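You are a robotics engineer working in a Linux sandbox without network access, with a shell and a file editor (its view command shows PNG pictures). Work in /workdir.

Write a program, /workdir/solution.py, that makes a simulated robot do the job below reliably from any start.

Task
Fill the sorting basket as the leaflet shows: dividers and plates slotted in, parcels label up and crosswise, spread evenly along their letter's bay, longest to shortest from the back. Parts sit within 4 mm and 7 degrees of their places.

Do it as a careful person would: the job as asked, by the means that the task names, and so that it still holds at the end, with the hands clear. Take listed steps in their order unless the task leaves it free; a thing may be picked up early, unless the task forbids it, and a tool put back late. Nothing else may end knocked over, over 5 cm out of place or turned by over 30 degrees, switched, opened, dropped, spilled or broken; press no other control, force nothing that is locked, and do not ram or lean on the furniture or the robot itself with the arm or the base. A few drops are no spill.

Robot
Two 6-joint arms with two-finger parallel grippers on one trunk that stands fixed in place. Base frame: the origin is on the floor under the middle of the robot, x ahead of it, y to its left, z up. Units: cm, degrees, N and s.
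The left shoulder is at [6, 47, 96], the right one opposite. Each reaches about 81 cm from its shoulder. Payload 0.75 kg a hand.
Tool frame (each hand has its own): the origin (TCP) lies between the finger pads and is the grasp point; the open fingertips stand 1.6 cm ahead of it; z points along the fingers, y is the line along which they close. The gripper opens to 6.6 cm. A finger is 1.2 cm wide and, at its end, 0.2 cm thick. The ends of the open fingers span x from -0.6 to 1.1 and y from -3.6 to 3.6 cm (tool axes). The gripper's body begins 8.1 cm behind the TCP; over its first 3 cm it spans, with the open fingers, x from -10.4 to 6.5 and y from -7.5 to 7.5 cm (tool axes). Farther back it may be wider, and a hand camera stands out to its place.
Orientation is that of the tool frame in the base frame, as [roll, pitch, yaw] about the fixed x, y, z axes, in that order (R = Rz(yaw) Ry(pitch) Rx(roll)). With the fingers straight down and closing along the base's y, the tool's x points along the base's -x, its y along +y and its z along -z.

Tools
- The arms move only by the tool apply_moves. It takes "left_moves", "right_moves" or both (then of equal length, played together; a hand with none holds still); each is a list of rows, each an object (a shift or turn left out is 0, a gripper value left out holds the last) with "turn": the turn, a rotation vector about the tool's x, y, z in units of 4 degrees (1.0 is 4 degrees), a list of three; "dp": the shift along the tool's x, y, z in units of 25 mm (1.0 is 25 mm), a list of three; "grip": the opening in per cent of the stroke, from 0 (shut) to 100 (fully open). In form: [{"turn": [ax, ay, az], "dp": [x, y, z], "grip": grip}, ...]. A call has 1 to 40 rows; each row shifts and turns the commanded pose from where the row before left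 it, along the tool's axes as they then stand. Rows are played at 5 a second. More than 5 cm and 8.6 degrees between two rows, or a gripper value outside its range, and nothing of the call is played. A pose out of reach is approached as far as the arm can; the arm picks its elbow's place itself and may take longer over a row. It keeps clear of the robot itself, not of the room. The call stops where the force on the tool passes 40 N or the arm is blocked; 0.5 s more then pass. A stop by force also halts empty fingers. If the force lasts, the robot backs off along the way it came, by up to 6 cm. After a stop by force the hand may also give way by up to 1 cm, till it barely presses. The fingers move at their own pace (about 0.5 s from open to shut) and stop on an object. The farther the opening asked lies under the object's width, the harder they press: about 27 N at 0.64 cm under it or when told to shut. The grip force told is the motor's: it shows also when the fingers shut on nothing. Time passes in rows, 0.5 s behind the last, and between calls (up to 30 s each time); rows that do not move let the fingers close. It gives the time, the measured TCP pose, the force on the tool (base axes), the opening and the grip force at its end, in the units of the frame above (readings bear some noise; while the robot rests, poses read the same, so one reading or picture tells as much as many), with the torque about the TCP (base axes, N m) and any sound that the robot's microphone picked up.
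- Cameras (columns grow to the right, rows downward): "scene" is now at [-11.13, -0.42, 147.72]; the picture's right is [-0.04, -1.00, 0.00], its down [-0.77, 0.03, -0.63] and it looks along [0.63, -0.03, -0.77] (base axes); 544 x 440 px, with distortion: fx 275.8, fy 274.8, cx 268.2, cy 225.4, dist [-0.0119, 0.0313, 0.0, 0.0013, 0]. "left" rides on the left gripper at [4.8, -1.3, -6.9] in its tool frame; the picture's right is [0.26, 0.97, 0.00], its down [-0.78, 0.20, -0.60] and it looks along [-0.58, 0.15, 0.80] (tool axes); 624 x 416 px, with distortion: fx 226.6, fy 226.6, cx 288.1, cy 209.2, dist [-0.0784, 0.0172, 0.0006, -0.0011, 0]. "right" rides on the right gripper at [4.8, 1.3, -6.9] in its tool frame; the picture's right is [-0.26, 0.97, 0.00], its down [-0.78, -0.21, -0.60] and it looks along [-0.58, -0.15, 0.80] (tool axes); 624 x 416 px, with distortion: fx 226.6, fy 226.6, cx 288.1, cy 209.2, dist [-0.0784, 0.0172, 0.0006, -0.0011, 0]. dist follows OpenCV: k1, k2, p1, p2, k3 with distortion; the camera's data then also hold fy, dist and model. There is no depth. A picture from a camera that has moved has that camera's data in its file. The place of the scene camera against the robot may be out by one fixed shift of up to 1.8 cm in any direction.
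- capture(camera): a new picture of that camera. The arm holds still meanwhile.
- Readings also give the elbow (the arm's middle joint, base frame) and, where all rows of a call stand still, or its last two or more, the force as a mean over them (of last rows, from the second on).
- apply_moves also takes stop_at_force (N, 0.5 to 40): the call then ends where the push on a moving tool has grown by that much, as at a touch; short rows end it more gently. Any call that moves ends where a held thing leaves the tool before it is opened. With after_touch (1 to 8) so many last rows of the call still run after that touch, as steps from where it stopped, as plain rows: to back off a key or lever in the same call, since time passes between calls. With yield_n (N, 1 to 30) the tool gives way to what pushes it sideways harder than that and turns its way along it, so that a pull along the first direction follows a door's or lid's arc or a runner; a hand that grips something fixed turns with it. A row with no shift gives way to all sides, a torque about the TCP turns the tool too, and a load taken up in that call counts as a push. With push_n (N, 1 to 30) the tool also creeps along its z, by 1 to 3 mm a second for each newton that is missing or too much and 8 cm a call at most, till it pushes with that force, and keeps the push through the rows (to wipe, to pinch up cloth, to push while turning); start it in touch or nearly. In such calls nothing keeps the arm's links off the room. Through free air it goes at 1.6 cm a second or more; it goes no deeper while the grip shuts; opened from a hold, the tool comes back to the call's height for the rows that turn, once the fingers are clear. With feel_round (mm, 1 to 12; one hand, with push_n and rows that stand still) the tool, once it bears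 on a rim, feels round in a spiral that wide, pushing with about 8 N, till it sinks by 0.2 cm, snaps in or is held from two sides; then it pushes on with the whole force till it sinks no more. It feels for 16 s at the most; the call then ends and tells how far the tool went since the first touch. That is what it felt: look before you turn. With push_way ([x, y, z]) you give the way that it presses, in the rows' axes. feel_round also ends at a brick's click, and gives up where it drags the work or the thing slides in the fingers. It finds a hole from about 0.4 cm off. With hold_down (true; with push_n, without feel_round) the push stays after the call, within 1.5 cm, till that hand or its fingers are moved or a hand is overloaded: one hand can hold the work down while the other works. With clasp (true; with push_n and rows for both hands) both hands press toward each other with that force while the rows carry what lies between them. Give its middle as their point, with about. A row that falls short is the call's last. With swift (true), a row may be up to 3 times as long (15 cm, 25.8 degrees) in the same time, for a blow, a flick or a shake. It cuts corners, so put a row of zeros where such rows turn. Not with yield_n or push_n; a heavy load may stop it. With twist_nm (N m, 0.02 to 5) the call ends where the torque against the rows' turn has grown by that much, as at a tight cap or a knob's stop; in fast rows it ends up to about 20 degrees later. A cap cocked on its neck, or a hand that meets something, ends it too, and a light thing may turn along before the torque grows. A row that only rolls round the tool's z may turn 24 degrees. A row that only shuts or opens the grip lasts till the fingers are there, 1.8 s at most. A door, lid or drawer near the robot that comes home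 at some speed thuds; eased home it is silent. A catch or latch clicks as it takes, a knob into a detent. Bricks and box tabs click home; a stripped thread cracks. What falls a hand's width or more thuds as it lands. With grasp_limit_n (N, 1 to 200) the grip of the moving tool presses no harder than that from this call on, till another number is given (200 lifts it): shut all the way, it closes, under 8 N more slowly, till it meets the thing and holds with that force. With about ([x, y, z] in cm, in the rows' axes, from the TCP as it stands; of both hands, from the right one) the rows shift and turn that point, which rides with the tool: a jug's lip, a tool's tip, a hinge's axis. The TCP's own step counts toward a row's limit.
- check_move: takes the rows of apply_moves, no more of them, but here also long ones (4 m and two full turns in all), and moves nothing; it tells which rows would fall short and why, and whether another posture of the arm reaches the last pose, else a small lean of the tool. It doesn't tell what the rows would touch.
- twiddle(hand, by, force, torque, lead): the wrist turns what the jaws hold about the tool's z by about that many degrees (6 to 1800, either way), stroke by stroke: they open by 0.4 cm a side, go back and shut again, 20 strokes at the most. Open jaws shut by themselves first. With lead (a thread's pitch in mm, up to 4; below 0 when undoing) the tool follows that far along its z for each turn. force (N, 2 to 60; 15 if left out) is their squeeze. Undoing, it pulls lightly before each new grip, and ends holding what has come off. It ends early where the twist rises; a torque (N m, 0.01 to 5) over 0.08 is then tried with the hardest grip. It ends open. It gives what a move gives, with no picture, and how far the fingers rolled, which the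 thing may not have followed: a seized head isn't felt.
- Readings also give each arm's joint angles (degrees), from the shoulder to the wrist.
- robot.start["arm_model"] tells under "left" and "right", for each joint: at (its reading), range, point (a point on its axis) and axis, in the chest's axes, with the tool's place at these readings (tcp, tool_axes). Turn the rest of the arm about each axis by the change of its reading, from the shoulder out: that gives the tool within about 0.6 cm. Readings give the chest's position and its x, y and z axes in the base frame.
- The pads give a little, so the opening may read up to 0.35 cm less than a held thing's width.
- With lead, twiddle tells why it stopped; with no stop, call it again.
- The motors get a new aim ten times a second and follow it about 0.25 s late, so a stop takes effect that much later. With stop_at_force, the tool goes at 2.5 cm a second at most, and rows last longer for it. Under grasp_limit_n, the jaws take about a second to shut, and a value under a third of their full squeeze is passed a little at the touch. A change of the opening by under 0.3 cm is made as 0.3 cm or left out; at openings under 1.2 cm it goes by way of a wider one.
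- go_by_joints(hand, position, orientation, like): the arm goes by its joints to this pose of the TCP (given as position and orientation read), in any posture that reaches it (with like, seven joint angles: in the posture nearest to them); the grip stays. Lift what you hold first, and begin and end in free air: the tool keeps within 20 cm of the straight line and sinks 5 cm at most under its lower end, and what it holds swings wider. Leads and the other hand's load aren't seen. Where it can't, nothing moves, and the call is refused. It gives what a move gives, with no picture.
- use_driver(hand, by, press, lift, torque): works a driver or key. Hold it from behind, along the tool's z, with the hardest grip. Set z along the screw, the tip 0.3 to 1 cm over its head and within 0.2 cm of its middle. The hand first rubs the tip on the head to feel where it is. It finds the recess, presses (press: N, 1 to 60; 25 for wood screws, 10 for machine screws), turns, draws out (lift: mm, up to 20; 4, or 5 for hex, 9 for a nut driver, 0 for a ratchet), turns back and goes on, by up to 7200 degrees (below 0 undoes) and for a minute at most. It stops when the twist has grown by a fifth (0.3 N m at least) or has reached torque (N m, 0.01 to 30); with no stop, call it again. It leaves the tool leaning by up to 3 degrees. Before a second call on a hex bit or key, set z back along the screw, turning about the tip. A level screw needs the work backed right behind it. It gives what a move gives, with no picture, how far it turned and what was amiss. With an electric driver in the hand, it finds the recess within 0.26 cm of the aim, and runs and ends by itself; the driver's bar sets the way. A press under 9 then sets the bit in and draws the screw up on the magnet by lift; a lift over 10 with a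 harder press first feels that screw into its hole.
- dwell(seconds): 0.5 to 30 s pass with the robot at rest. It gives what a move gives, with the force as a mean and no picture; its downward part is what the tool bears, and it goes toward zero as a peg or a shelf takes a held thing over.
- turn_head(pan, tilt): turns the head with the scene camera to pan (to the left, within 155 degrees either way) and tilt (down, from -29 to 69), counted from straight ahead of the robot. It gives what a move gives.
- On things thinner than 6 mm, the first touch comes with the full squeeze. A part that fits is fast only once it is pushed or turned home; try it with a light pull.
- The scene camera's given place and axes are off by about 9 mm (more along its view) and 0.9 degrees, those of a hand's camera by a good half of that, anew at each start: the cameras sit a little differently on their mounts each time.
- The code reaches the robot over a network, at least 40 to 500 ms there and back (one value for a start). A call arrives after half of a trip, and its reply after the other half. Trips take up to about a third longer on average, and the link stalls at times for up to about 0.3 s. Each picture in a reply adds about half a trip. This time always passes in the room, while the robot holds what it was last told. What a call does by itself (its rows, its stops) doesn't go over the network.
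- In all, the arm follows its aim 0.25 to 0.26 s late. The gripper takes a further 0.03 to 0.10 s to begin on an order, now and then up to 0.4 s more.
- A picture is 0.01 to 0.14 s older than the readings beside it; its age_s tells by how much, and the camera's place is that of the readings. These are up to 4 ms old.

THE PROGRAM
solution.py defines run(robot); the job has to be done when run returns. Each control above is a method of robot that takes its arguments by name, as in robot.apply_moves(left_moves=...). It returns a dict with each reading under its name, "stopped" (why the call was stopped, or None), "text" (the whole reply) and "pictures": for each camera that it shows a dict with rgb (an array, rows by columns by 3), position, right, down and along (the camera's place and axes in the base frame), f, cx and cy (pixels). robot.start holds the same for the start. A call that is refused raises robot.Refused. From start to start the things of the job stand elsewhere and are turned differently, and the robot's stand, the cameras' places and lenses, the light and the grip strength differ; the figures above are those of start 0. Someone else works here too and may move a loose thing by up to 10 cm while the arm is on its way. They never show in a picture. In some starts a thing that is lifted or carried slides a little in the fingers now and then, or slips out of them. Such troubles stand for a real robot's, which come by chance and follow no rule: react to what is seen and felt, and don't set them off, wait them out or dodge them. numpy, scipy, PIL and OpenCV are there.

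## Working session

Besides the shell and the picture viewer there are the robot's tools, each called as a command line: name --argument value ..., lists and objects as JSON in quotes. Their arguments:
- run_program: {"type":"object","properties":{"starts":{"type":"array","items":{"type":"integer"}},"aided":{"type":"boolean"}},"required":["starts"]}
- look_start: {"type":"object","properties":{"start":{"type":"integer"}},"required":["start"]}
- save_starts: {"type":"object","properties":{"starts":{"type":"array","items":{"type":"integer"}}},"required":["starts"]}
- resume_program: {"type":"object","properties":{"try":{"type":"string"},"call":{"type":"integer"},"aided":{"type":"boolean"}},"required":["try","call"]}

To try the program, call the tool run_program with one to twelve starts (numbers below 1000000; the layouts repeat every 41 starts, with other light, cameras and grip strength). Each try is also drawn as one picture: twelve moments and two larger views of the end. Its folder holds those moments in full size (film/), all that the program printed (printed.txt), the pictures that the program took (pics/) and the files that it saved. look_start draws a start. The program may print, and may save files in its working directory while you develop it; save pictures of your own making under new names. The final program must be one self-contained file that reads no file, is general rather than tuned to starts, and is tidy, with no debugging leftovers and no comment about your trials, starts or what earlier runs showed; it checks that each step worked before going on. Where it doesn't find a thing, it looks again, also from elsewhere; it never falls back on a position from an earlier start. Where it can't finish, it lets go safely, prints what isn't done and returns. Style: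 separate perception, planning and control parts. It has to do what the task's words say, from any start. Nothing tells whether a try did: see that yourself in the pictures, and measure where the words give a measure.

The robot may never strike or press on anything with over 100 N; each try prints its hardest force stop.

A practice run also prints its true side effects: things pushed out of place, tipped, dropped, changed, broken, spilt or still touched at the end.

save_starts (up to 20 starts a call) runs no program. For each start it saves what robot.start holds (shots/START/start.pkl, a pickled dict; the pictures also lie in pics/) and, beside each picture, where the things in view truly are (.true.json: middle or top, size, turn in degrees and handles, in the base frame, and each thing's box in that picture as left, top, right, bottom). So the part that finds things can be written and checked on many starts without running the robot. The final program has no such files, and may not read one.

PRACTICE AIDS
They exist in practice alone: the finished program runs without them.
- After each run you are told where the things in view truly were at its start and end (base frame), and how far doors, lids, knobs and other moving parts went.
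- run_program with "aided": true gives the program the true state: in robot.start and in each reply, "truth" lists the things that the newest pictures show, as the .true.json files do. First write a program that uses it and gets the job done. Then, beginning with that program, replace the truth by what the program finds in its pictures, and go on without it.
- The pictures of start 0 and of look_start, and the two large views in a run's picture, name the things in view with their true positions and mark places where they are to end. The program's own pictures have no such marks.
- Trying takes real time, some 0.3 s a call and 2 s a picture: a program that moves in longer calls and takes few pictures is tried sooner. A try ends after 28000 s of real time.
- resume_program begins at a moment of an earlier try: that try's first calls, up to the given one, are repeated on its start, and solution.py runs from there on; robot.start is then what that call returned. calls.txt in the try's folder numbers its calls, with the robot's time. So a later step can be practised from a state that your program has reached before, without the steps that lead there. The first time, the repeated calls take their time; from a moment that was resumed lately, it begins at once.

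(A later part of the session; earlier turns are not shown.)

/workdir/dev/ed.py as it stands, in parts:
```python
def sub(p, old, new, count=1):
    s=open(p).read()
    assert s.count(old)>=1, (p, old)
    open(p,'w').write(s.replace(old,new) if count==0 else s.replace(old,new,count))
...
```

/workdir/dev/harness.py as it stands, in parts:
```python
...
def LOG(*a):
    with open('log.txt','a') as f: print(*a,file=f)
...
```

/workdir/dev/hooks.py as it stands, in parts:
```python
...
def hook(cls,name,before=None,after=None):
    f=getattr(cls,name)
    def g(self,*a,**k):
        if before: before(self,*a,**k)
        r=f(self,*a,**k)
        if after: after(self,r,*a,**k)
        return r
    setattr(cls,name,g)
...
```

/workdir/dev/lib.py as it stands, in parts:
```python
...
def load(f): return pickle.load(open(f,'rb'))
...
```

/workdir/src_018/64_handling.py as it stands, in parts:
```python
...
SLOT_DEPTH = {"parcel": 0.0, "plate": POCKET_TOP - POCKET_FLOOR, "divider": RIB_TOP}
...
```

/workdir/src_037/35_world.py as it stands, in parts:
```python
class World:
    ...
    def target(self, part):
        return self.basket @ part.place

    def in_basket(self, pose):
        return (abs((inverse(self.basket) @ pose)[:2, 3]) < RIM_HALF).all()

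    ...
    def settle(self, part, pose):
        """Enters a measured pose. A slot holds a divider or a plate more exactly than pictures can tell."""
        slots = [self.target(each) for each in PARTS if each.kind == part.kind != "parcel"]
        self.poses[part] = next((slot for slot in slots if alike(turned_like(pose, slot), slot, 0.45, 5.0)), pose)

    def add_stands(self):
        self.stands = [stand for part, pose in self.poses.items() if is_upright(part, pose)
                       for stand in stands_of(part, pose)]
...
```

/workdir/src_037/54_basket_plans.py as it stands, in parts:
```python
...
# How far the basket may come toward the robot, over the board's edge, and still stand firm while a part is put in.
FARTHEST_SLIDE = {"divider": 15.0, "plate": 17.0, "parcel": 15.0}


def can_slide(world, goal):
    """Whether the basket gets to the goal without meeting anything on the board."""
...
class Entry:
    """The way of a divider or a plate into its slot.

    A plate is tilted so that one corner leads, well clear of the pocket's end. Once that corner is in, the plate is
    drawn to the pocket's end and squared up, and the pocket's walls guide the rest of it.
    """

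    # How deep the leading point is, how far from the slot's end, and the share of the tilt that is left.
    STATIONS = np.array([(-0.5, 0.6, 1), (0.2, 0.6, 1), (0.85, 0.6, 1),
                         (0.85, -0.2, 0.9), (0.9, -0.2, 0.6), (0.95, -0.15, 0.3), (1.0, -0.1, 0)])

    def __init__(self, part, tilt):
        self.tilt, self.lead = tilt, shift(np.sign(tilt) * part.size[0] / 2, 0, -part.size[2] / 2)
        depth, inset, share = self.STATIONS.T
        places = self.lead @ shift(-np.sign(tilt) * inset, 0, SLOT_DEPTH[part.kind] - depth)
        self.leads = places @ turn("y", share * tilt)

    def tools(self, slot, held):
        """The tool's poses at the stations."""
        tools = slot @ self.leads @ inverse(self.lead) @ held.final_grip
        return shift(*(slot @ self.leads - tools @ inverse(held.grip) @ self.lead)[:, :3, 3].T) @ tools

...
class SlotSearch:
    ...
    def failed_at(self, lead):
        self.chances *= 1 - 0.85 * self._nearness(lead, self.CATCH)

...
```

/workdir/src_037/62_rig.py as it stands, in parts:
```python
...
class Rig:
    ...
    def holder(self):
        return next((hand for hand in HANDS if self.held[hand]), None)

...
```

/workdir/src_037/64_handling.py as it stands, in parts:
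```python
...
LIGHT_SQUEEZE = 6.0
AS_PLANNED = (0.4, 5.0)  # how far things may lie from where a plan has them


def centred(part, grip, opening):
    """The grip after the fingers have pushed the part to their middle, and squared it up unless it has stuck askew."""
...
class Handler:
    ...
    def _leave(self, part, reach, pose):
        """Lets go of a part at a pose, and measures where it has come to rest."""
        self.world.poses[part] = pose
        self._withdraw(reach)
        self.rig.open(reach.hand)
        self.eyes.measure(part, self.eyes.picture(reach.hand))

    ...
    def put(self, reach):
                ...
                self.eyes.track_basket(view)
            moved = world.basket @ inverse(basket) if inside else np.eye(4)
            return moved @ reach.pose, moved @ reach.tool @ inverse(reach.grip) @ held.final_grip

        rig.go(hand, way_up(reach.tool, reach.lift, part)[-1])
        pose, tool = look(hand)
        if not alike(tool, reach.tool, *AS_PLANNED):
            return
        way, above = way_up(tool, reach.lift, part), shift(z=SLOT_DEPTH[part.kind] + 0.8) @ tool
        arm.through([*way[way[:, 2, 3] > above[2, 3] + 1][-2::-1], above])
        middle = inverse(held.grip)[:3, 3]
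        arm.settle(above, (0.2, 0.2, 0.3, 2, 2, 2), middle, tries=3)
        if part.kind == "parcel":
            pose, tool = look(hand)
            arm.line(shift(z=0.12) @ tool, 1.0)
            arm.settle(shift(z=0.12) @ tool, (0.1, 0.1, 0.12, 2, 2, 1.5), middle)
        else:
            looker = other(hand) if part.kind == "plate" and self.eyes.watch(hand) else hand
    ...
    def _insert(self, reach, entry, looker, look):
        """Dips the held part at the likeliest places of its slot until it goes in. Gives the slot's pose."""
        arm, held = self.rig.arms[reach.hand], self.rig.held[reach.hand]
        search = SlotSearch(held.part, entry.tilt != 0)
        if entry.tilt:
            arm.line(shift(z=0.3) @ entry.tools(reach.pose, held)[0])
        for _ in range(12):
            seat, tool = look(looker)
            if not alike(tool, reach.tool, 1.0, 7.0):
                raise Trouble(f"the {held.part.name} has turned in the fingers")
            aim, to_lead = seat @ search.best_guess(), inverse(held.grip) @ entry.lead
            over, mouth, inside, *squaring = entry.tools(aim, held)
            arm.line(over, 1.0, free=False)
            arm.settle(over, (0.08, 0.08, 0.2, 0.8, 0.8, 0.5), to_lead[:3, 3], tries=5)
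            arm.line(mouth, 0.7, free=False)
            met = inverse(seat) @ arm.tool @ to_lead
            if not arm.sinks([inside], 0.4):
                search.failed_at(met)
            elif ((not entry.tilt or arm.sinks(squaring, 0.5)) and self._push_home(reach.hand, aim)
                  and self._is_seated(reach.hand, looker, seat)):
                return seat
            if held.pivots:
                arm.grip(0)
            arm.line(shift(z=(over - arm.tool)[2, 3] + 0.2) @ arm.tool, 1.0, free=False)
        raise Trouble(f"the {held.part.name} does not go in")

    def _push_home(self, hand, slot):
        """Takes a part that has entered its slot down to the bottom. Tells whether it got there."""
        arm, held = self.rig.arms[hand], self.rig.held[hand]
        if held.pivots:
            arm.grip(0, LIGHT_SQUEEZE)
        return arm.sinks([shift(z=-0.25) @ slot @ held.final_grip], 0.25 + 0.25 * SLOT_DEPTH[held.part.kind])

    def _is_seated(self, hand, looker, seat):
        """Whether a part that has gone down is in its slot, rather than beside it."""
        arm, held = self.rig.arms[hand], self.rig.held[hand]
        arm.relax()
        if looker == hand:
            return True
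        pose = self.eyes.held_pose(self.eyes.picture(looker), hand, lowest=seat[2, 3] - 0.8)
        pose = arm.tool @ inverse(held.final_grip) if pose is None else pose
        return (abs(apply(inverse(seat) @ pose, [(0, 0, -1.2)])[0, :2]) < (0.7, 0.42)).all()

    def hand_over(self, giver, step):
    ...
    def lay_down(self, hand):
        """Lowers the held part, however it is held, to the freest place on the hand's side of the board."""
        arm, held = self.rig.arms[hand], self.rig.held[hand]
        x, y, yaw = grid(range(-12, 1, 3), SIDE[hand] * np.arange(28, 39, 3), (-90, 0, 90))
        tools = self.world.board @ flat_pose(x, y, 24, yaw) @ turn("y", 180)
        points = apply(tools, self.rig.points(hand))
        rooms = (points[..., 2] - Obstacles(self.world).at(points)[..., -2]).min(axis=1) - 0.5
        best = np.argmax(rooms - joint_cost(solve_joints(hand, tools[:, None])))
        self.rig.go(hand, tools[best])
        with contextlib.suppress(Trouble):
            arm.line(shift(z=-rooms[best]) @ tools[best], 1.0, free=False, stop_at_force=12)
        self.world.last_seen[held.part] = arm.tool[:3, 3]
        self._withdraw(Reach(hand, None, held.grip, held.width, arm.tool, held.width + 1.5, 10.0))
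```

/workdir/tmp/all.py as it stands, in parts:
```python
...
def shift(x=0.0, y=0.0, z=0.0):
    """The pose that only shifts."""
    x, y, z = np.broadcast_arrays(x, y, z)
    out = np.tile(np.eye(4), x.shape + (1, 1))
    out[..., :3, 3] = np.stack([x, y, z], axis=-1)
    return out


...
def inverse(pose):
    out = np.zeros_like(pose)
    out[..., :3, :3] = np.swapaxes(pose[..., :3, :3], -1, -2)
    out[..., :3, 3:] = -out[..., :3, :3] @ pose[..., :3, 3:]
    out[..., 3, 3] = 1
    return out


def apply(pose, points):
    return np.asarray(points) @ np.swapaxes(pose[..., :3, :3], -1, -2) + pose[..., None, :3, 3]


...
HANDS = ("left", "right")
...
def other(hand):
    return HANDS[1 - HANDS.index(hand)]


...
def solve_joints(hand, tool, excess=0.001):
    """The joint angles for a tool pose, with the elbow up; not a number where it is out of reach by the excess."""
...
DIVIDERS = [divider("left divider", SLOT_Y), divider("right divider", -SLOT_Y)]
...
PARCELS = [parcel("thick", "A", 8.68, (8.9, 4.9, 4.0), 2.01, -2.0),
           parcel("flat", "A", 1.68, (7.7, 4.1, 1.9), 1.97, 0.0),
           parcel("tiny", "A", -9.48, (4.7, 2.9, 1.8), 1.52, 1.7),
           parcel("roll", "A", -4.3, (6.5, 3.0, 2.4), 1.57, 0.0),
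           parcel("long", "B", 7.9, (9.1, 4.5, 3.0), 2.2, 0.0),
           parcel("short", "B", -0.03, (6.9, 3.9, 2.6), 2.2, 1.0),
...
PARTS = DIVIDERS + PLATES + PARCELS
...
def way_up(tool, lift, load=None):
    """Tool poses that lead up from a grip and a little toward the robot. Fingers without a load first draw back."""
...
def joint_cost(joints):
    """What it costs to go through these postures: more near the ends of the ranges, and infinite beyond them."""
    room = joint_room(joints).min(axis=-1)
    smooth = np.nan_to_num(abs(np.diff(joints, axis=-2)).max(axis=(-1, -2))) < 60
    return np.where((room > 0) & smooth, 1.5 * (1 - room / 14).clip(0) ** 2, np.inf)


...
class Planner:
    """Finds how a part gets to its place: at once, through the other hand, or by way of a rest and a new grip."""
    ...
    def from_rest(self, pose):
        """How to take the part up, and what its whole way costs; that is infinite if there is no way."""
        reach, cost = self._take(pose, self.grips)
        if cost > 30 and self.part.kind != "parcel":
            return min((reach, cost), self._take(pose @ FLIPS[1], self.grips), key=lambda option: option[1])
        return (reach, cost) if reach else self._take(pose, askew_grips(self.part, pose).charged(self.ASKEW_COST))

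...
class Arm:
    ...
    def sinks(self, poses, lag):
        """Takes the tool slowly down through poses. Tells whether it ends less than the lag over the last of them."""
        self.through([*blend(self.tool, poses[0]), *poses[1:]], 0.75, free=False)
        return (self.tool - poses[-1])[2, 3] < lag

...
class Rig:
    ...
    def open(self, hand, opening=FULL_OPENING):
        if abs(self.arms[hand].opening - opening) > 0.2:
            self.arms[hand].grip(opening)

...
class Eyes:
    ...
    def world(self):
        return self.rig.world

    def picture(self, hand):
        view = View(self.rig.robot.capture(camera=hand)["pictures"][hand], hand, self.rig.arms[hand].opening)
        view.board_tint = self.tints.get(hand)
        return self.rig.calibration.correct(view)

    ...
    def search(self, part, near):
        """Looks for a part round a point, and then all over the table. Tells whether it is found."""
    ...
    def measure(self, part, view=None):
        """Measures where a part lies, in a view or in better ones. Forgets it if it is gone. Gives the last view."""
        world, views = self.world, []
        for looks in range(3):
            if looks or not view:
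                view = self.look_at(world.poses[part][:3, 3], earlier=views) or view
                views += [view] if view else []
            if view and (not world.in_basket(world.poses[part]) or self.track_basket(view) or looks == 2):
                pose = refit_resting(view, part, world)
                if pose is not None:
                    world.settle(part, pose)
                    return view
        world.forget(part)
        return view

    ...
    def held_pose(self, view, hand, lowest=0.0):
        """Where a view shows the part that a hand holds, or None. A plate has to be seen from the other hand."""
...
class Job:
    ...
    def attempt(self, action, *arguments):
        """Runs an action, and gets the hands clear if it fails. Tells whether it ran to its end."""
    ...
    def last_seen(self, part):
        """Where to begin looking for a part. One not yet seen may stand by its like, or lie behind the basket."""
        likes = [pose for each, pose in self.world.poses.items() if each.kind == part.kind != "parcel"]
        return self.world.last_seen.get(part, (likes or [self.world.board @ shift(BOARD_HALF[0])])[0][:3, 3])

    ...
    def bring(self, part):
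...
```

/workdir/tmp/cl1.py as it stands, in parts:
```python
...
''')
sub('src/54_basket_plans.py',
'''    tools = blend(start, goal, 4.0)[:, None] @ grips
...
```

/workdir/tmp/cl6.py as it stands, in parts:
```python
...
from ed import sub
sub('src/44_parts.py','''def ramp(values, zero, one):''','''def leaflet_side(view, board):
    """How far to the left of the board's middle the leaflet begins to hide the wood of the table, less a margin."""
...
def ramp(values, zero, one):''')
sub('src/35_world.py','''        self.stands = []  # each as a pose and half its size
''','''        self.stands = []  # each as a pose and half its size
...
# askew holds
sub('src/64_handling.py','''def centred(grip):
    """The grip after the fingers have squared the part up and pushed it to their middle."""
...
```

```bash
cd /workdir && cat dev/ed.py && cat src/62_rig.py | head -50 && python3 - <<'E'
import sys;sys.path.insert(0,'dev')
from ed import *
p='src/64_handling.py'
sub(p,'''        way, above = way_up(tool, reach.lift, part), shift(z=SLOT_DEPTH[part.kind] + 0.8) @ tool
''','''        way, above = way_up(tool, reach.lift, part), shift(z=SLOT_DEPTH[part.kind] + HOVER[part.kind] + 0.3) @ tool
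''')
sub(p,'''            elif ((not entry.tilt or arm.sinks(squaring, 0.5)) and self._push_home(reach.hand, aim)
                  and self._is_seated(reach.hand, looker, seat)):
                return seat
''','''            elif (not entry.tilt or arm.sinks(squaring, 0.5)) and self._push_home(reach.hand, aim):
                if self._is_seated(reach.hand, looker, seat):
                    return seat
                search.failed_at(met)
''')
sub(p,'''        if looker == hand:
            return True
        pose = self.eyes.held_pose(self.eyes.picture(looker), hand, lowest=seat[2, 3] - 0.8)
        pose = arm.tool @ inverse(held.final_grip) if pose is None else pose
        return (abs(apply(inverse(seat) @ pose, [(0, 0, -1.2)])[0, :2]) < (0.7, 0.42)).all()
''','''        pose = self.eyes.held_pose(self.eyes.picture(looker), hand, seat[2, 3] - 0.8) if looker != hand else None
        pose = arm.tool @ inverse(held.final_grip) if pose is None else pose
        feet, leeway = SEATS[held.part.kind]
        return (abs(apply(inverse(seat) @ pose, feet) - feet)[:, :2] < leeway).all()
''')
sub(p,'''AS_PLANNED = (0.4, 5.0)  # how far things may lie from where a plan has them
''','''AS_PLANNED = (0.4, 5.0)  # how far things may lie from where a plan has them
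# Points of a part that its slot holds, and how far along and across the slot they may seem to be off.
SEATS = {"plate": ([(0, 0, -1.2)], (0.7, 0.42)), "divider": ([(-12, 0, -1.2), (12, 0, -1.2)], (1.6, 0.55))}
''')
sub(p,'''joint_cost(solve_joints(hand, tools[:, None])))''','''joint_cost(solve_joints(hand, shift(z=[0, -16]) @ tools[:, None])))''')
p='src/54_basket_plans.py'
sub(p,'''FARTHEST_SLIDE = {"divider": 15.0, "plate": 17.0, "parcel": 15.0}
''','''FARTHEST_SLIDE = {"divider": 15.0, "plate": 17.0, "parcel": 15.0}
# How high over its place or slot a part is lined up. A divider may have sunk in the fingers unseen.
HOVER = {"divider": 1.7, "plate": 0.5, "parcel": 0.5}
''')
sub(p,'''    # How deep the leading point is, how far from the slot's end, and the share of the tilt that is left.
    STATIONS = np.array([(-0.5, 0.6, 1), (0.2, 0.6, 1), (0.85, 0.6, 1),
                         (0.85, -0.2, 0.9), (0.9, -0.2, 0.6), (0.95, -0.15, 0.3), (1.0, -0.1, 0)])
''','''    # How deep the leading point is, how far from the slot's end, and the share of the tilt that is left.
    STATIONS = [(0.2, 0.6, 1), (0.85, 0.6, 1), (0.85, -0.2, 0.9), (0.9, -0.2, 0.6), (0.95, -0.15, 0.3), (1.0, -0.1, 0)]
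''')
sub(p,'''        depth, inset, share = self.STATIONS.T
''','''        depth, inset, share = np.transpose([(-HOVER[part.kind], 0.6, 1), *self.STATIONS])
''')
p='src/35_world.py'
sub(p,'''        slots = [self.target(each) for each in PARTS if each.kind == part.kind != "parcel"]
''','''        slots = [self.target(each) for each in PARTS if each.kind == part.kind != "parcel"]
        local = inverse(self.basket) @ pose
        if part.kind == "divider" and self.in_basket(pose) and abs(local[0, 0]) > 0.95:  # it is as long as the basket
            pose = self.basket @ shift(-local[0, 3]) @ local
''')
p='src/44_parts.py'
sub(p,'''            world.poses[part] = pose
            del options[zone]''','''            world.settle(part, pose)
            del options[zone]''')
E
cat > dev/e17.py <<'E'
def seed_of(S): return int(abs(S.start['left_position'][0])*1000+abs(S.start['right_position'][1])*77)
def experiment(J,S):
    LIMIT[0]=2400;rng=np.random.default_rng(seed_of(S)+1)
    any(J.attempt(J.prepare) for _ in range(3));w=J.world
    J.attempt(J.bring_basket_near,DIVIDERS)
    def sink(s,r,h,p,q,wd,o):
        if r and p.kind=='divider' and J.rig.held[other(h)] is None:
            d=rng.uniform(.5,1.4);S.__dict__['sunk']=d
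    hook(Handler,'_shut_on',None,sink)
    def put0(s,r):
        d=S.__dict__.pop('sunk',0);held=J.rig.held[r.hand]
        if d and held.part.kind=='divider':
            LOG('  SINK',d);held.grip=shift(z=-d)@held.grip
            r.tool=shift(z=-d)@r.tool;r.grip=shift(z=-d)@r.grip
    hook(Handler,'put',put0)
    for p in DIVIDERS: J.bring(p)
    p=PARCELS[rng.integers(10)]
    for _ in range(3):
        if not J.rig.holder() and p in w.poses:
            reach,c=Planner(w,p,w.target(p)).from_rest(w.poses[p])
            if reach: w.poses[p]=reach.pose;J.attempt(J.handler.pick,p,reach)
    if J.rig.holder(): J.attempt(J.handler.lay_down,J.rig.holder());print('laid down',p.name,J.eyes.search(p,J.last_seen(p)))
    J.attempt(J.rig.park,*HANDS)
E
dev/mk.sh e17; grep -n -E '.{121,}' src/*.py
```

```text
def sub(p, old, new, count=1):
    s=open(p).read()
    assert s.count(old)>=1, (p, old)
    open(p,'w').write(s.replace(old,new) if count==0 else s.replace(old,new,count))
def between(p,a,b,new):
    s=open(p).read();i=s.index(a);j=s.index(b,i) if b else len(s)
    open(p,'w').write(s[:i]+new+s[j:])
# ======================================================================================================================
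# Control: both arms in the known world
# ======================================================================================================================

@dataclass
class Held:
    part: Part
    grip: np.ndarray  # the tool's pose in the part's frame
    width: float
    origin: np.ndarray  # the pose from which the part was taken

    def __post_init__(self):
        self.first_grip = self.grip

    def fits(self, opening):
        """Whether the fingers stand as far apart as they do on the part, be it squared up or askew."""
        thickness = self.part.size[np.argmax(abs(self.grip[:3, 1]))]
        return max(thickness - 0.45, 0.1) < opening < self.width + 0.25

    @property
    def pivots(self):
        """Whether this is a plate that is held by its edges, so that its slot can swing it upright."""
        return self.part.kind == "plate" and self.width > 1

    @property
    def final_grip(self):
        """The grip once the part is in place: a slot swings a plate back a little between the fingers."""
        give = 10.0 if self.pivots else 3.0 if self.part.kind == "plate" else 0.0
        swing = to_vector(inverse(self.grip) @ self.first_grip)[4]
        return self.grip @ shift(*PAD) @ turn("y", np.clip(swing, -give, give)) @ shift(*-PAD)


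class Rig:
    """Takes the hands where they are wanted, one at a time, with the other arm out of the way."""

    PARKING = {hand: solve_joints(hand, shift(31, 46 * SIDE[hand], 108) @ turn("y", 180)) for hand in HANDS}

    def __init__(self, robot):
        self.robot = robot
        self.calibration = Calibration(robot.start)
        self.arms = {hand: Arm(robot, hand, self.calibration) for hand in HANDS}
        self.held = dict.fromkeys(HANDS)
        self.world = None

    def holder(self):
        return next((hand for hand in HANDS if self.held[hand]), None)

    def points(self, hand):
        """Points on the gripper and on what it holds, in the tool frame."""
        points, held = gripper_points(hand, self.arms[hand].opening), self.held[hand]
```

run_program --starts '[5,3,9,12,15,4]' --aided true

```text
start 5: the program ran to its end; ended at 388 s after 190 calls; force stops 0; side effects: none; picture: runs/039_start5/film.png
truly, at the start (base frame, cm): basket divider middle [50.0, -40.0, 79.7], turned -90.0 degrees; basket divider middle [50.0, -45.2, 79.7], turned -90.0 degrees; blue letter plate middle [55.0, -31.5, 78.5], turned -90.0 degrees; green letter plate middle [64.0, -31.5, 78.5], turned -90.0 degrees; yellow letter plate middle [59.5, -31.5, 78.5], turned -90.0 degrees; thick parcel middle [52.8, 36.2, 77.8], turned 81.0 degrees; flat parcel middle [45.5, -32.0, 76.7], turned -98.0 degrees; roll parcel middle [37.3, 23.7, 77.0], turned -130.0 degrees; tiny parcel middle [63.0, 22.0, 76.7], turned -100.0 degrees; long parcel middle [36.5, 33.5, 77.3], turned -95.0 degrees; short parcel middle [54.2, 22.8, 77.1], turned -86.0 degrees; slim parcel middle [43.4, 33.9, 76.8], turned 16.0 degrees; wide parcel middle [36.5, -32.0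, 77.1], turned -83.0 degrees; square parcel middle [45.3, 23.5, 77.4], turned -94.0 degrees; stubby parcel middle [63.9, 31.1, 77.2], turned -145.0 degrees; sorting basket middle [51.2, -4.0, 82.2], turned -90.0 degrees
truly, at the end (base frame, cm): basket divider middle [40.3, 2.4, 80.1], turned -90.0 degrees; basket divider middle [40.4, -8.9, 80.1], turned -90.0 degrees; blue letter plate middle [55.0, -31.5, 78.5], turned -90.0 degrees; green letter plate middle [64.0, -31.5, 78.5], turned -90.0 degrees; yellow letter plate middle [59.5, -31.5, 78.5], turned -90.0 degrees; thick parcel middle [52.8, 36.2, 77.8], turned 81.0 degrees; flat parcel middle [45.5, -32.0, 76.7], turned -98.0 degrees; roll parcel middle [37.3, 23.7, 77.0], turned -130.0 degrees; tiny parcel middle [63.0, 22.0, 76.7], turned -100.0 degrees; long parcel middle [36.5, 33.5, 77.3], turned -95.0 degrees; short parcel middle [54.2, 22.8, 77.1], turned -86.0 degrees; slim parcel middle [44.1, 32.9, 76.8], turned -90.0 degrees; wide parcel middle [36.5, -32.0, 77.1], turned -83.0 degrees; square parcel middle [45.3, 23.5, 77.4], turned -94.0 degrees; stubby parcel middle [63.9, 31.1, 77.2], turned -145.0 degrees
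truly, parts that move: right drawer of the table slides from 0 (shut) to 310 (open) mm: 0 at the start, 0 to 0 on the way, 0 at the end; left drawer of the table slides from 0 (shut) to 310 (open) mm: 0 at the start, 0 to 0 on the way, 0 at the end
laid down slim parcel True

start 3: the program ran to its end; ended at 418 s after 179 calls; force stops 0; side effects: none; picture: runs/039_start3/film.png
truly, at the start (base frame, cm): basket divider middle [55.0, -35.0, 79.7], turned -90.0 degrees; basket divider middle [55.0, -40.2, 79.7], turned -90.0 degrees; blue letter plate middle [60.0, -26.5, 78.5], turned -90.0 degrees; green letter plate middle [69.0, -26.5, 78.5], turned -90.0 degrees; yellow letter plate middle [64.5, -26.5, 78.5], turned -90.0 degrees; thick parcel middle [59.4, 39.4, 77.8], turned -18.0 degrees; flat parcel middle [50.5, -27.0, 76.7], turned -98.0 degrees; roll parcel middle [41.5, 27.5, 77.0], turned -78.0 degrees; tiny parcel middle [68.0, 27.0, 76.7], turned -100.0 degrees; long parcel middle [41.5, 38.5, 77.3], turned -95.0 degrees; short parcel middle [60.8, 28.1, 77.1], turned -72.0 degrees; slim parcel middle [50.2, 39.5, 76.8], turned -104.0 degrees; wide parcel middle [41.5, -27.0, 77.1], turned -83.0 degrees; square parcel middle [50.3, 28.5, 77.4], turned -94.0 degrees; stubby parcel middle [68.2, 39.0, 77.2], turned -75.0 degrees
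truly, at the end (base frame, cm): basket divider middle [43.4, 4.7, 80.1], turned -90.0 degrees; basket divider middle [43.6, -6.6, 80.1], turned -90.0 degrees; blue letter plate middle [60.0, -26.5, 78.5], turned -90.0 degrees; green letter plate middle [69.0, -26.5, 78.5], turned -90.0 degrees; yellow letter plate middle [64.5, -26.5, 78.5], turned -90.0 degrees; thick parcel middle [59.4, 39.4, 77.8], turned -18.0 degrees; flat parcel middle [50.5, -27.0, 76.7], turned -98.0 degrees; roll parcel middle [41.5, 27.5, 77.0], turned -78.0 degrees; tiny parcel middle [68.0, 27.0, 76.7], turned -100.0 degrees; long parcel middle [41.5, 38.5, 77.3], turned -95.0 degrees; short parcel middle [60.8, 28.1, 77.1], turned -72.0 degrees; slim parcel middle [50.2, 39.5, 76.8], turned -104.0 degrees; wide parcel middle [55.2, -38.7, 77.1], turned -89.0 degrees; square parcel middle [50.3, 28.5, 77.4], turned -94.0 degrees; stubby parcel middle [68.2, 39.0, 77.2], turned -75.0 degrees
truly, parts that move: right drawer of the table slides from 0 (shut) to 310 (open) mm: 0 at the start, 0 to 0 on the way, 0 at the end; left drawer of the table slides from 0 (shut) to 310 (open) mm: 0 at the start, 0 to 0 on the way, 0 at the end
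laid down wide parcel True

start 9: the program ran to its end; ended at 497 s after 199 calls; force stops 0; side effects: none; picture: runs/039_start9/film.png
truly, at the start (base frame, cm): basket divider middle [50.0, -30.0, 79.7], turned -90.0 degrees; basket divider middle [50.0, -35.2, 79.7], turned -90.0 degrees; blue letter plate middle [55.0, -21.5, 78.5], turned -90.0 degrees; green letter plate middle [64.0, -21.5, 78.5], turned -90.0 degrees; yellow letter plate middle [59.5, -21.5, 78.5], turned -90.0 degrees; thick parcel middle [54.0, 43.5, 77.8], turned -84.0 degrees; flat parcel middle [45.5, -22.0, 76.7], turned -98.0 degrees; roll parcel middle [36.5, 32.5, 77.0], turned -78.0 degrees; tiny parcel middle [59.7, 34.6, 76.7], turned 94.0 degrees; long parcel middle [36.5, 43.5, 77.3], turned -95.0 degrees; short parcel middle [54.2, 32.8, 77.1], turned -86.0 degrees; slim parcel middle [44.8, 47.9, 76.8], turned 42.0 degrees; wide parcel middle [36.5, -22.0, 77.1], turned -83.0 degrees; square parcel middle [45.3, 33.5, 77.4], turned -94.0 degrees; stubby parcel middle [66.1, 32.7, 77.2], turned 89.0 degrees; sorting basket middle [51.2, 6.0, 82.2], turned -90.0 degrees
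truly, at the end (base frame, cm): basket divider middle [40.9, 9.5, 80.1], turned -90.0 degrees; basket divider middle [41.1, -1.6, 80.1], turned -90.0 degrees; blue letter plate middle [55.0, -21.5, 78.5], turned -90.0 degrees; green letter plate middle [64.0, -21.5, 78.5], turned -90.0 degrees; yellow letter plate middle [59.5, -21.5, 78.5], turned -90.0 degrees; thick parcel middle [46.1, 42.7, 77.8], turned 19.0 degrees; flat parcel middle [45.5, -22.0, 76.7], turned -98.0 degrees; roll parcel middle [36.5, 32.5, 77.0], turned -78.0 degrees; tiny parcel middle [59.7, 34.6, 76.7], turned 94.0 degrees; long parcel middle [36.5, 43.5, 77.3], turned -95.0 degrees; short parcel middle [54.2, 32.8, 77.1], turned -86.0 degrees; slim parcel middle [44.8, 47.9, 76.8], turned 42.0 degrees; wide parcel middle [36.5, -22.0, 77.1], turned -83.0 degrees; square parcel middle [45.3, 33.5, 77.4], turned -94.0 degrees; stubby parcel middle [66.1, 32.7, 77.2], turned 89.0 degrees
truly, parts that move: right drawer of the table slides from 0 (shut) to 310 (open) mm: 0 at the start, 0 to 0 on the way, 0 at the end; left drawer of the table slides from 0 (shut) to 310 (open) mm: 0 at the start, 0 to 0 on the way, 0 at the end
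laid down thick parcel True

start 12: the program ran to its end; ended at 353 s after 131 calls; force stops 0; side effects: none; picture: runs/039_start12/film.png
truly, at the start (base frame, cm): basket divider middle [40.0, -45.0, 79.7], turned -90.0 degrees; basket divider middle [40.0, -50.2, 79.7], turned -90.0 degrees; blue letter plate middle [45.0, -36.5, 78.5], turned -90.0 degrees; green letter plate middle [54.0, -36.5, 78.5], turned -90.0 degrees; yellow letter plate middle [49.5, -36.5, 78.5], turned -90.0 degrees; thick parcel middle [44.0, 28.5, 77.8], turned -84.0 degrees; flat parcel middle [35.5, -37.0, 76.7], turned -98.0 degrees; roll parcel middle [34.3, 24.7, 77.0], turned -177.0 degrees; tiny parcel middle [53.0, 17.0, 76.7], turned -100.0 degrees; long parcel middle [26.5, 28.5, 77.3], turned -95.0 degrees; short parcel middle [44.2, 17.8, 77.1], turned -86.0 degrees; slim parcel middle [35.0, 31.2, 76.8], turned 53.0 degrees; wide parcel middle [26.5, -37.0, 77.1], turned -83.0 degrees; square parcel middle [35.3, 18.5, 77.4], turned -94.0 degrees; stubby parcel middle [55.4, 25.9, 77.2], turned -164.0 degrees; sorting basket middle [41.2, -9.0, 82.2], turned -90.0 degrees
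truly, at the end (base frame, cm): basket divider middle [41.4, -3.3, 80.1], turned -90.0 degrees; basket divider middle [41.5, -14.5, 80.1], turned -90.0 degrees; blue letter plate middle [45.0, -36.5, 78.5], turned -90.0 degrees; green letter plate middle [54.0, -36.5, 78.5], turned -90.0 degrees; yellow letter plate middle [49.5, -36.5, 78.5], turned -90.0 degrees; thick parcel middle [44.0, 28.5, 77.8], turned -84.0 degrees; flat parcel middle [35.5, -37.0, 76.7], turned -98.0 degrees; roll parcel middle [34.3, 24.7, 77.0], turned -177.0 degrees; tiny parcel middle [53.0, 17.0, 76.7], turned -100.0 degrees; long parcel middle [26.5, 28.5, 77.3], turned -95.0 degrees; short parcel middle [44.2, 17.8, 77.1], turned -86.0 degrees; slim parcel middle [35.0, 31.2, 76.8], turned 53.0 degrees; wide parcel middle [26.5, -37.0, 77.1], turned -83.0 degrees; square parcel middle [35.3, 18.5, 77.4], turned -94.0 degrees; stubby parcel middle [27.7, 19.1, 77.2], turned 0.0 degrees
laid down stubby parcel True

start 15: the program ran to its end; ended at 367 s after 174 calls; force stops 0; side effects: none; picture: runs/039_start15/film.png
truly, at the start (base frame, cm): basket divider middle [50.0, -50.0, 79.7], turned -90.0 degrees; basket divider middle [50.0, -55.2, 79.7], turned -90.0 degrees; blue letter plate middle [55.0, -41.5, 78.5], turned -90.0 degrees; green letter plate middle [64.0, -41.5, 78.5], turned -90.0 degrees; yellow letter plate middle [59.5, -41.5, 78.5], turned -90.0 degrees; thick parcel middle [54.0, 23.5, 77.8], turned -84.0 degrees; flat parcel middle [45.5, -42.0, 76.7], turned -98.0 degrees; roll parcel middle [36.5, 12.5, 77.0], turned -78.0 degrees; tiny parcel middle [63.0, 12.0, 76.7], turned -100.0 degrees; long parcel middle [36.5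, 23.5, 77.3], turned -95.0 degrees; short parcel middle [54.2, 12.8, 77.1], turned -86.0 degrees; slim parcel middle [44.7, 21.5, 76.8], turned -81.0 degrees; wide parcel middle [36.5, -42.0, 77.1], turned -83.0 degrees; square parcel middle [45.3, 13.5, 77.4], turned -94.0 degrees; stubby parcel middle [63.2, 24.0, 77.2], turned -75.0 degrees
truly, at the end (base frame, cm): basket divider middle [40.5, -6.3, 80.1], turned -90.0 degrees; basket divider middle [40.4, -17.5, 80.1], turned -90.0 degrees; blue letter plate middle [55.0, -41.5, 78.5], turned -90.0 degrees; green letter plate middle [64.0, -41.5, 78.5], turned -90.0 degrees; yellow letter plate middle [59.5, -41.5, 78.5], turned -90.0 degrees; thick parcel middle [54.0, 23.5, 77.8], turned -84.0 degrees; flat parcel middle [45.5, -42.0, 76.7], turned -98.0 degrees; roll parcel middle [36.5, 12.5, 77.0], turned -78.0 degrees; tiny parcel middle [63.0, 12.0, 76.7], turned -100.0 degrees; long parcel middle [36.5, 23.5, 77.3], turned -95.0 degrees; short parcel middle [54.2, 12.8, 77.1], turned -86.0 degrees; slim parcel middle [44.7, 21.5, 76.8], turned -81.0 degrees; wide parcel middle [36.5, -42.0, 77.1], turned -83.0 degrees; square parcel middle [43.9, 14.7, 77.4], turned -88.0 degrees; stubby parcel middle [63.2, 24.0, 77.2], turned -75.0 degrees; sorting basket middle [40.3, -11.9, 82.2], turned -90.0 degrees
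truly, parts that move: right drawer of the table slides from 0 (shut) to 310 (open) mm: 0 at the start, 0 to 0 on the way, 0 at the end; left drawer of the table slides from 0 (shut) to 310 (open) mm: 0 at the start, 0 to 0 on the way, 0 at the end
laid down square parcel True

start 4: the program ran to its end; ended at 525 s after 207 calls; force stops 0; side effects: none; picture: runs/039_start4/film.png
truly, at the start (base frame, cm): basket divider middle [60.0, -35.0, 79.7], turned -90.0 degrees; basket divider middle [60.0, -40.2, 79.7], turned -90.0 degrees; blue letter plate middle [65.0, -26.5, 78.5], turned -90.0 degrees; green letter plate middle [74.0, -26.5, 78.5], turned -90.0 degrees; yellow letter plate middle [69.5, -26.5, 78.5], turned -90.0 degrees; thick parcel middle [65.8, 39.9, 77.8], turned -116.0 degrees; flat parcel middle [55.5, -27.0, 76.7], turned -98.0 degrees; roll parcel middle [46.5, 27.5, 77.0], turned -78.0 degrees; long parcel middle [46.5, 38.5, 77.3], turned -95.0 degrees; short parcel middle [62.6, 27.2, 77.1], turned -74.0 degrees; slim parcel middle [56.6, 42.9, 76.8], turned 18.0 degrees; wide parcel middle [46.5, -27.0, 77.1], turned -83.0 degrees; square parcel middle [55.3, 28.5, 77.4], turned -94.0 degrees; stubby parcel middle [74.0, 36.9, 77.2], turned -111.0 degrees; sorting basket middle [61.2, 1.0, 82.2], turned -90.0 degrees; parcel kit board middle [60.0, 1.0, 76.9], turned -90.0 degrees
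truly, at the end (base frame, cm): basket divider middle [48.4, 4.6, 80.1], turned 90.0 degrees; basket divider middle [48.6, -6.5, 80.1], turned -90.0 degrees; blue letter plate middle [65.0, -26.5, 78.5], turned -90.0 degrees; green letter plate middle [74.0, -26.5, 78.5], turned -90.0 degrees; yellow letter plate middle [69.5, -26.5, 78.5], turned -90.0 degrees; thick parcel middle [65.8, 39.9, 77.8], turned -116.0 degrees; flat parcel middle [55.5, -27.0, 76.7], turned -98.0 degrees; roll parcel middle [46.5, 27.5, 77.0], turned -78.0 degrees; tiny parcel middle [73.0, 27.0, 76.7], turned -100.0 degrees; long parcel middle [46.5, 38.5, 77.3], turned -95.0 degrees; short parcel middle [62.6, 27.2, 77.1], turned -74.0 degrees; slim parcel middle [56.6, 42.9, 76.8], turned 18.0 degrees; wide parcel middle [46.5, -27.0, 77.1], turned -83.0 degrees; square parcel middle [53.7, 27.3, 77.4], turned 91.0 degrees; stubby parcel middle [74.0, 36.9, 77.2], turned -111.0 degrees
truly, parts that move: right drawer of the table slides from 0 (shut) to 310 (open) mm: 0 at the start, 0 to 0 on the way, 0 at the end; left drawer of the table slides from 0 (shut) to 310 (open) mm: 0 at the start, 0 to 0 on the way, 0 at the end
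laid down square parcel True
```

```bash
cd /workdir && for s in 5 3 9 12 15 4; do echo "== $s"; grep -E 'SINK|sinks|peck|SEATED|seated|EXC|LAY|SEARCH|RESULT|grip unseen' runs/039_start$s/log.txt | cut -c1-150 | awk '!/grip unseen/ || !seen++' ; done
```

```text
== 5
  SINK 0.9685762718027996
  v43 grip unseen truth-est [ 0.   -0.08 -1.03] yaw -0 tilt 1 (est tilt 1)
    sinks 1 True [ 0.19  0.05 -0.14] F [-3.9 -5.  -1.2] w 0.3
    sinks 1 True [0.15 0.06 1.23] F [-5.  -5.8 16.6] w 0.3
  seated [ 0.16  0.08  0.98  0.53 -0.67  0.11] right
  v45 RESULT left divider +0 [0. 0. 0. 0.] truth-est [ 0.19  0.05 -0.  ] yaw 0 tilt 0 (est tilt 0)
  SINK 0.8034197123186331
    sinks 1 True [ 0.06 -0.06 -0.03] F [-0.1  0.3  1. ] w 0.3
    sinks 1 True [0.11 0.04 1.01] F [-2.5 -3.1 18.6] w 0.3
  seated [ 0.11  0.06  0.76  0.39 -0.27 -0.01] right
  v49 RESULT right divider +0 [0. 0. 0. 0.] truth-est [ 0.29 -0.06 -0.  ] yaw 0 tilt 0 (est tilt 0)
 LAY DOWN t=356 real 395 call 178 v51
  SEARCH slim parcel [43.95 33.35 85.76] t=371 real 407 call 182 v51
  SEARCHED [ 44.01  33.19  76.79  -0.04   0.01 -90.3 ] truth-est [ 0.03 -0.05  0.01] yaw 0 tilt 0 (est tilt 0) t=382 real 416 call 188 v54
== 3
  SINK 0.693844243876474
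  v43 grip unseen truth-est [-0.09 -0.11 -0.97] yaw 0 tilt 2 (est tilt 1)
    sinks 1 True [0.09 0.08 0.3 ] F [ 0.3 -0.9  0.6] w 0.31
    sinks 1 True [0.13 0.11 1.14] F [-6.8 -7.6 14.9] w 0.31
  seated [ 0.13  0.15  0.95  0.41 -0.99  0.45] right
  v45 RESULT left divider +0 [0. 0. 0. 0.] truth-est [-0.06 -0.04 -0.  ] yaw 0 tilt 0 (est tilt 0)
  SINK 1.1375479881793145
    sinks 1 True [-0.07 -0.03 -0.04] F [0.7 1.9 0.3] w 0.31
    sinks 1 True [-0.01  0.05  1.33] F [-5.1 -5.5 20.6] w 0.31
  seated [-0.01  0.05  1.11  0.52 -0.3   0.2 ] right
  v49 RESULT right divider +0 [-0. -0.  0.  0.] truth-est [ 0.2  -0.19 -0.  ] yaw 0 tilt 0 (est tilt 0)
 LAY DOWN t=382 real 420 call 167 v51
  SEARCH wide parcel [ 54.8  -36.85  78.78] t=399 real 433 call 171 v51
  SEARCHED [ 54.96 -39.28  77.1    0.2    0.04 -89.66] truth-est [ 0.01 -0.16 -0.  ] yaw -0 tilt 0 (est tilt 0) t=413 real 441 call 177 v54
== 9
  v43 grip unseen truth-est [ 0.1  -0.08 -0.03] yaw 1 tilt 30 (est tilt 30)
  SINK 0.9283158545581662
    sinks 1 True [-0.03 -0.01  0.05] F [-0.5  1.2  0.2] w 0.29
    sinks 1 True [-0.06 -0.02  1.3 ] F [-5.9  6.9 22.4] w 0.31
  seated [-0.04 -0.01  1.07 -0.43 -0.1  -0.05] left
  v47 RESULT left divider +0 [0. 0. 0. 0.] truth-est [ 0.07  0.01 -0.  ] yaw -0 tilt 0 (est tilt 0)
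  SINK 1.1718712526556718
    sinks 1 True [0.07 0.01 0.15] F [ 0.3  1.4 -0.3] w 0.29
    sinks 1 True [0.11 0.04 1.33] F [-4.3 -7.9 21.9] w 0.29
  seated [ 0.16  0.04  1.17  0.58 -0.19  0.03] right
  v51 RESULT right divider +0 [ 0. -0.  0.  0.] truth-est [ 0.3  -0.02 -0.  ] yaw -0 tilt 0 (est tilt 0)
 LAY DOWN t=457 real 455 call 187 v53
  SEARCH thick parcel [46.61 42.7  81.2 ] t=475 real 470 call 191 v53
  SEARCHED [45.78 42.31 77.81 -0.07 -0.15 18.09] truth-est [ 0.08 -0.04 -0.01] yaw 0 tilt 0 (est tilt 0) t=490 real 483 call 197 v56
== 12
  SINK 0.6377722537255879
  v27 grip unseen truth-est [ 0.05 -0.01 -0.55] yaw 0 tilt 1 (est tilt 0)
    sinks 1 True [ 0.09 -0.01  0.01] F [ 3.   4.8 -2.4] w 0.3
    sinks 1 True [0.04 0.11 0.77] F [-2.  -3.1 15.3] w 0.3
  seated [ 0.05  0.11  0.57  0.31  0.09 -0.07] right
  v29 RESULT left divider +0 [0. 0. 0. 0.] truth-est [ 0.17  0.12 -0.  ] yaw 0 tilt 0 (est tilt 0)
  SINK 1.097323485668348
    sinks 1 True [ 0.02  0.04 -0.03] F [-0.2  0.   1.1] w 0.3
    sinks 1 True [0.24 0.04 1.15] F [-5.3 -5.2 21.2] w 0.32
  seated [ 0.27  0.05  0.91  0.37 -0.52 -0.05] right
  v33 RESULT right divider +0 [0. 0. 0. 0.] truth-est [ 0.25  0.03 -0.  ] yaw -0 tilt 0 (est tilt 0)
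 LAY DOWN t=314 real 344 call 119 v35
  SEARCH stubby parcel [27.63 19.32 80.08] t=333 real 362 call 123 v35
  SEARCHED [27.54 19.33 77.2   0.02 -0.02 -0.03] truth-est [ 0.04 -0.08 -0.  ] yaw 0 tilt 0 (est tilt 0) t=347 real 373 call 129 v38
== 15
  SINK 1.004724469632074
  v43 grip unseen truth-est [ 0.25 -0.03 -0.99] yaw -0 tilt 0 (est tilt 0)
    sinks 1 True [-0.08 -0.04 -0.11] F [-1.  -1.  -0.2] w 0.34
    sinks 1 True [-0.02  0.07  1.27] F [-5.6 -6.7 21.5] w 0.34
  seated [-0.03  0.04  1.03  0.29 -0.12  0.28] right
  v45 RESULT left divider +0 [-0. -0.  0.  0.] truth-est [ 0.12 -0.01 -0.  ] yaw 0 tilt 0 (est tilt 0)
  SINK 0.6555348665118063
    sinks 1 True [0.   0.   0.09] F [0.5 0.3 1.7] w 0.34
    sinks 1 True [-0.    0.04  0.86] F [-5.3 -5.1 19.2] w 0.34
  seated [ 0.01  0.05  0.63  0.24 -0.08  0.16] right
  v49 RESULT right divider +0 [0. 0. 0. 0.] truth-est [ 0.09  0.02 -0.  ] yaw 0 tilt 0 (est tilt 0)
 LAY DOWN t=336 real 374 call 162 v51
  SEARCH square parcel [43.84 16.89 80.55] t=350 real 386 call 166 v51
  SEARCHED [ 43.8   14.63  77.41 125.09 129.42   0.01] truth-est [ 0.04 -0.03 -0.01] yaw -180 tilt 180 (est tilt 180) t=361 real 396 call 172 v54
== 4
  v43 grip unseen truth-est [-0.17 -0.09 -0.32] yaw 16 tilt 41 (est tilt 41)
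  SINK 1.1442700882159131
    sinks 1 True [-0.35 -0.02 -0.47] F [-3.1  2.9  0.6] w 0.31
    sinks 1 True [0.1  0.01 1.55] F [-6.9  5.9 19.3] w 0.31
  seated [ 0.13 -0.    1.34 -0.35 -0.74  0.15] left
  v47 RESULT left divider +0 [0. 0. 0. 0.] truth-est [ 0.09 -0.15 -0.  ] yaw 0 tilt 0 (est tilt 0)
  SINK 0.7916811836722151
    sinks 1 True [ 0.17  0.02 -0.27] F [1.1 0.5 0.1] w 0.31
    sinks 1 True [0.35 0.05 0.98] F [-4.  -4.6 17.3] w 0.31
  seated [ 0.42  0.05  0.83 -0.08 -0.49 -0.04] right
  v51 RESULT right divider +0 [0. 0. 0. 0.] truth-est [ 0.28 -0.03 -0.  ] yaw 0 tilt 0 (est tilt 0)
 LAY DOWN t=484 real 479 call 195 v53
  SEARCH square parcel [53.48 30.07 78.36] t=504 real 497 call 199 v53
  SEARCHED [ 53.55  28.09  77.4  124.35 130.12  -0.  ] truth-est [-0.07 -0.    0.  ] yaw -1 tilt 180 (est tilt 180) t=518 real 509 call 205 v56
```

```bash
cd /workdir && cat > tmp/dx.py <<'E'
import glob,pickle,numpy as np,re
np.set_printoptions(precision=2,suppress=True,linewidth=200)
A=[]
for d in sorted(glob.glob('runs/0[23]*_start*')):
    fs=sorted(glob.glob(d+'/v*.pkl'))[::-1]
    for f in fs[:12]:
        r=pickle.load(open(f,'rb'));T=r.get('truth') or []
        T=list(T.values()) if isinstance(T,dict) else T
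        b=[t for t in T if t['name']=='sorting basket'];D=[t for t in T if 'divider' in t['name'] and abs(t['centre'][2]-80.1)<.1]
        if b and D:
            b=b[0];a=np.radians(b['yaw']+90);R=np.array([[np.cos(a),np.sin(a)],[-np.sin(a),np.cos(a)]])
            for t in D: A.append(R@(np.array(t['centre'][:2])-b['centre'][:2]))
            break
A=np.array(A);print(len(A));print(np.sort(A[:,0]));print(np.sort(abs(A[:,1])))
E
python3 tmp/dx.py
```

```text
117
[-0.3 -0.3 -0.2 -0.2 -0.2 -0.2 -0.2 -0.2 -0.2 -0.2 -0.2 -0.2 -0.2 -0.2 -0.2 -0.2 -0.2 -0.2 -0.2 -0.1 -0.1 -0.1 -0.1 -0.1 -0.1 -0.1 -0.1 -0.1 -0.1 -0.1 -0.1 -0.1 -0.1 -0.1 -0.1 -0.1 -0.1 -0.1  0.
  0.   0.   0.   0.   0.   0.   0.   0.   0.   0.   0.   0.   0.   0.   0.   0.   0.   0.   0.   0.   0.   0.   0.1  0.1  0.1  0.1  0.1  0.1  0.1  0.1  0.1  0.1  0.1  0.1  0.1  0.1  0.1  0.1  0.1
  0.1  0.1  0.1  0.1  0.2  0.2  0.2  0.2  0.2  0.2  0.2  0.2  0.2  0.2  0.2  0.2  0.2  0.2  0.2  0.2  0.2  0.2  0.2  0.2  0.2  0.2  0.2  0.2  0.2  0.2  0.3  0.3  0.3  0.3  0.3  0.3  0.3  0.3  0.3]
[5.5 5.5 5.5 5.5 5.5 5.5 5.5 5.5 5.5 5.5 5.5 5.5 5.5 5.5 5.5 5.5 5.6 5.6 5.6 5.6 5.6 5.6 5.6 5.6 5.6 5.6 5.6 5.6 5.6 5.6 5.6 5.6 5.6 5.6 5.6 5.6 5.6 5.6 5.6 5.6 5.6 5.6 5.6 5.6 5.6 5.6 5.6 5.6 5.6
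 5.6 5.6 5.6 5.6 5.6 5.6 5.6 5.6 5.6 5.6 5.6 5.6 5.6 5.6 5.6 5.6 5.6 5.6 5.6 5.6 5.6 5.6 5.6 5.6 5.6 5.6 5.6 5.6 5.6 5.6 5.6 5.6 5.6 5.6 5.6 5.6 5.6 5.6 5.6 5.6 5.6 5.6 5.6 5.6 5.6 5.6 5.6 5.6 5.6
 5.6 5.6 5.6 5.6 5.7 5.7 5.7 5.7 5.7 5.7 5.7 5.7 5.7 5.7 5.7 5.7 5.7 5.7 6.6]
```

```bash
cd /workdir && python3 - <<'E'
import sys;sys.path.insert(0,'dev')
from ed import *
sub('src/64_handling.py','0.25 + 0.25 * SLOT_DEPTH[held.part.kind])','1.3 * HOVER[held.part.kind])')
E
cp -r src src_039; dev/mk.sh e10; cat dev/e10.py
```

```text
def experiment(J,S): J.run()
```

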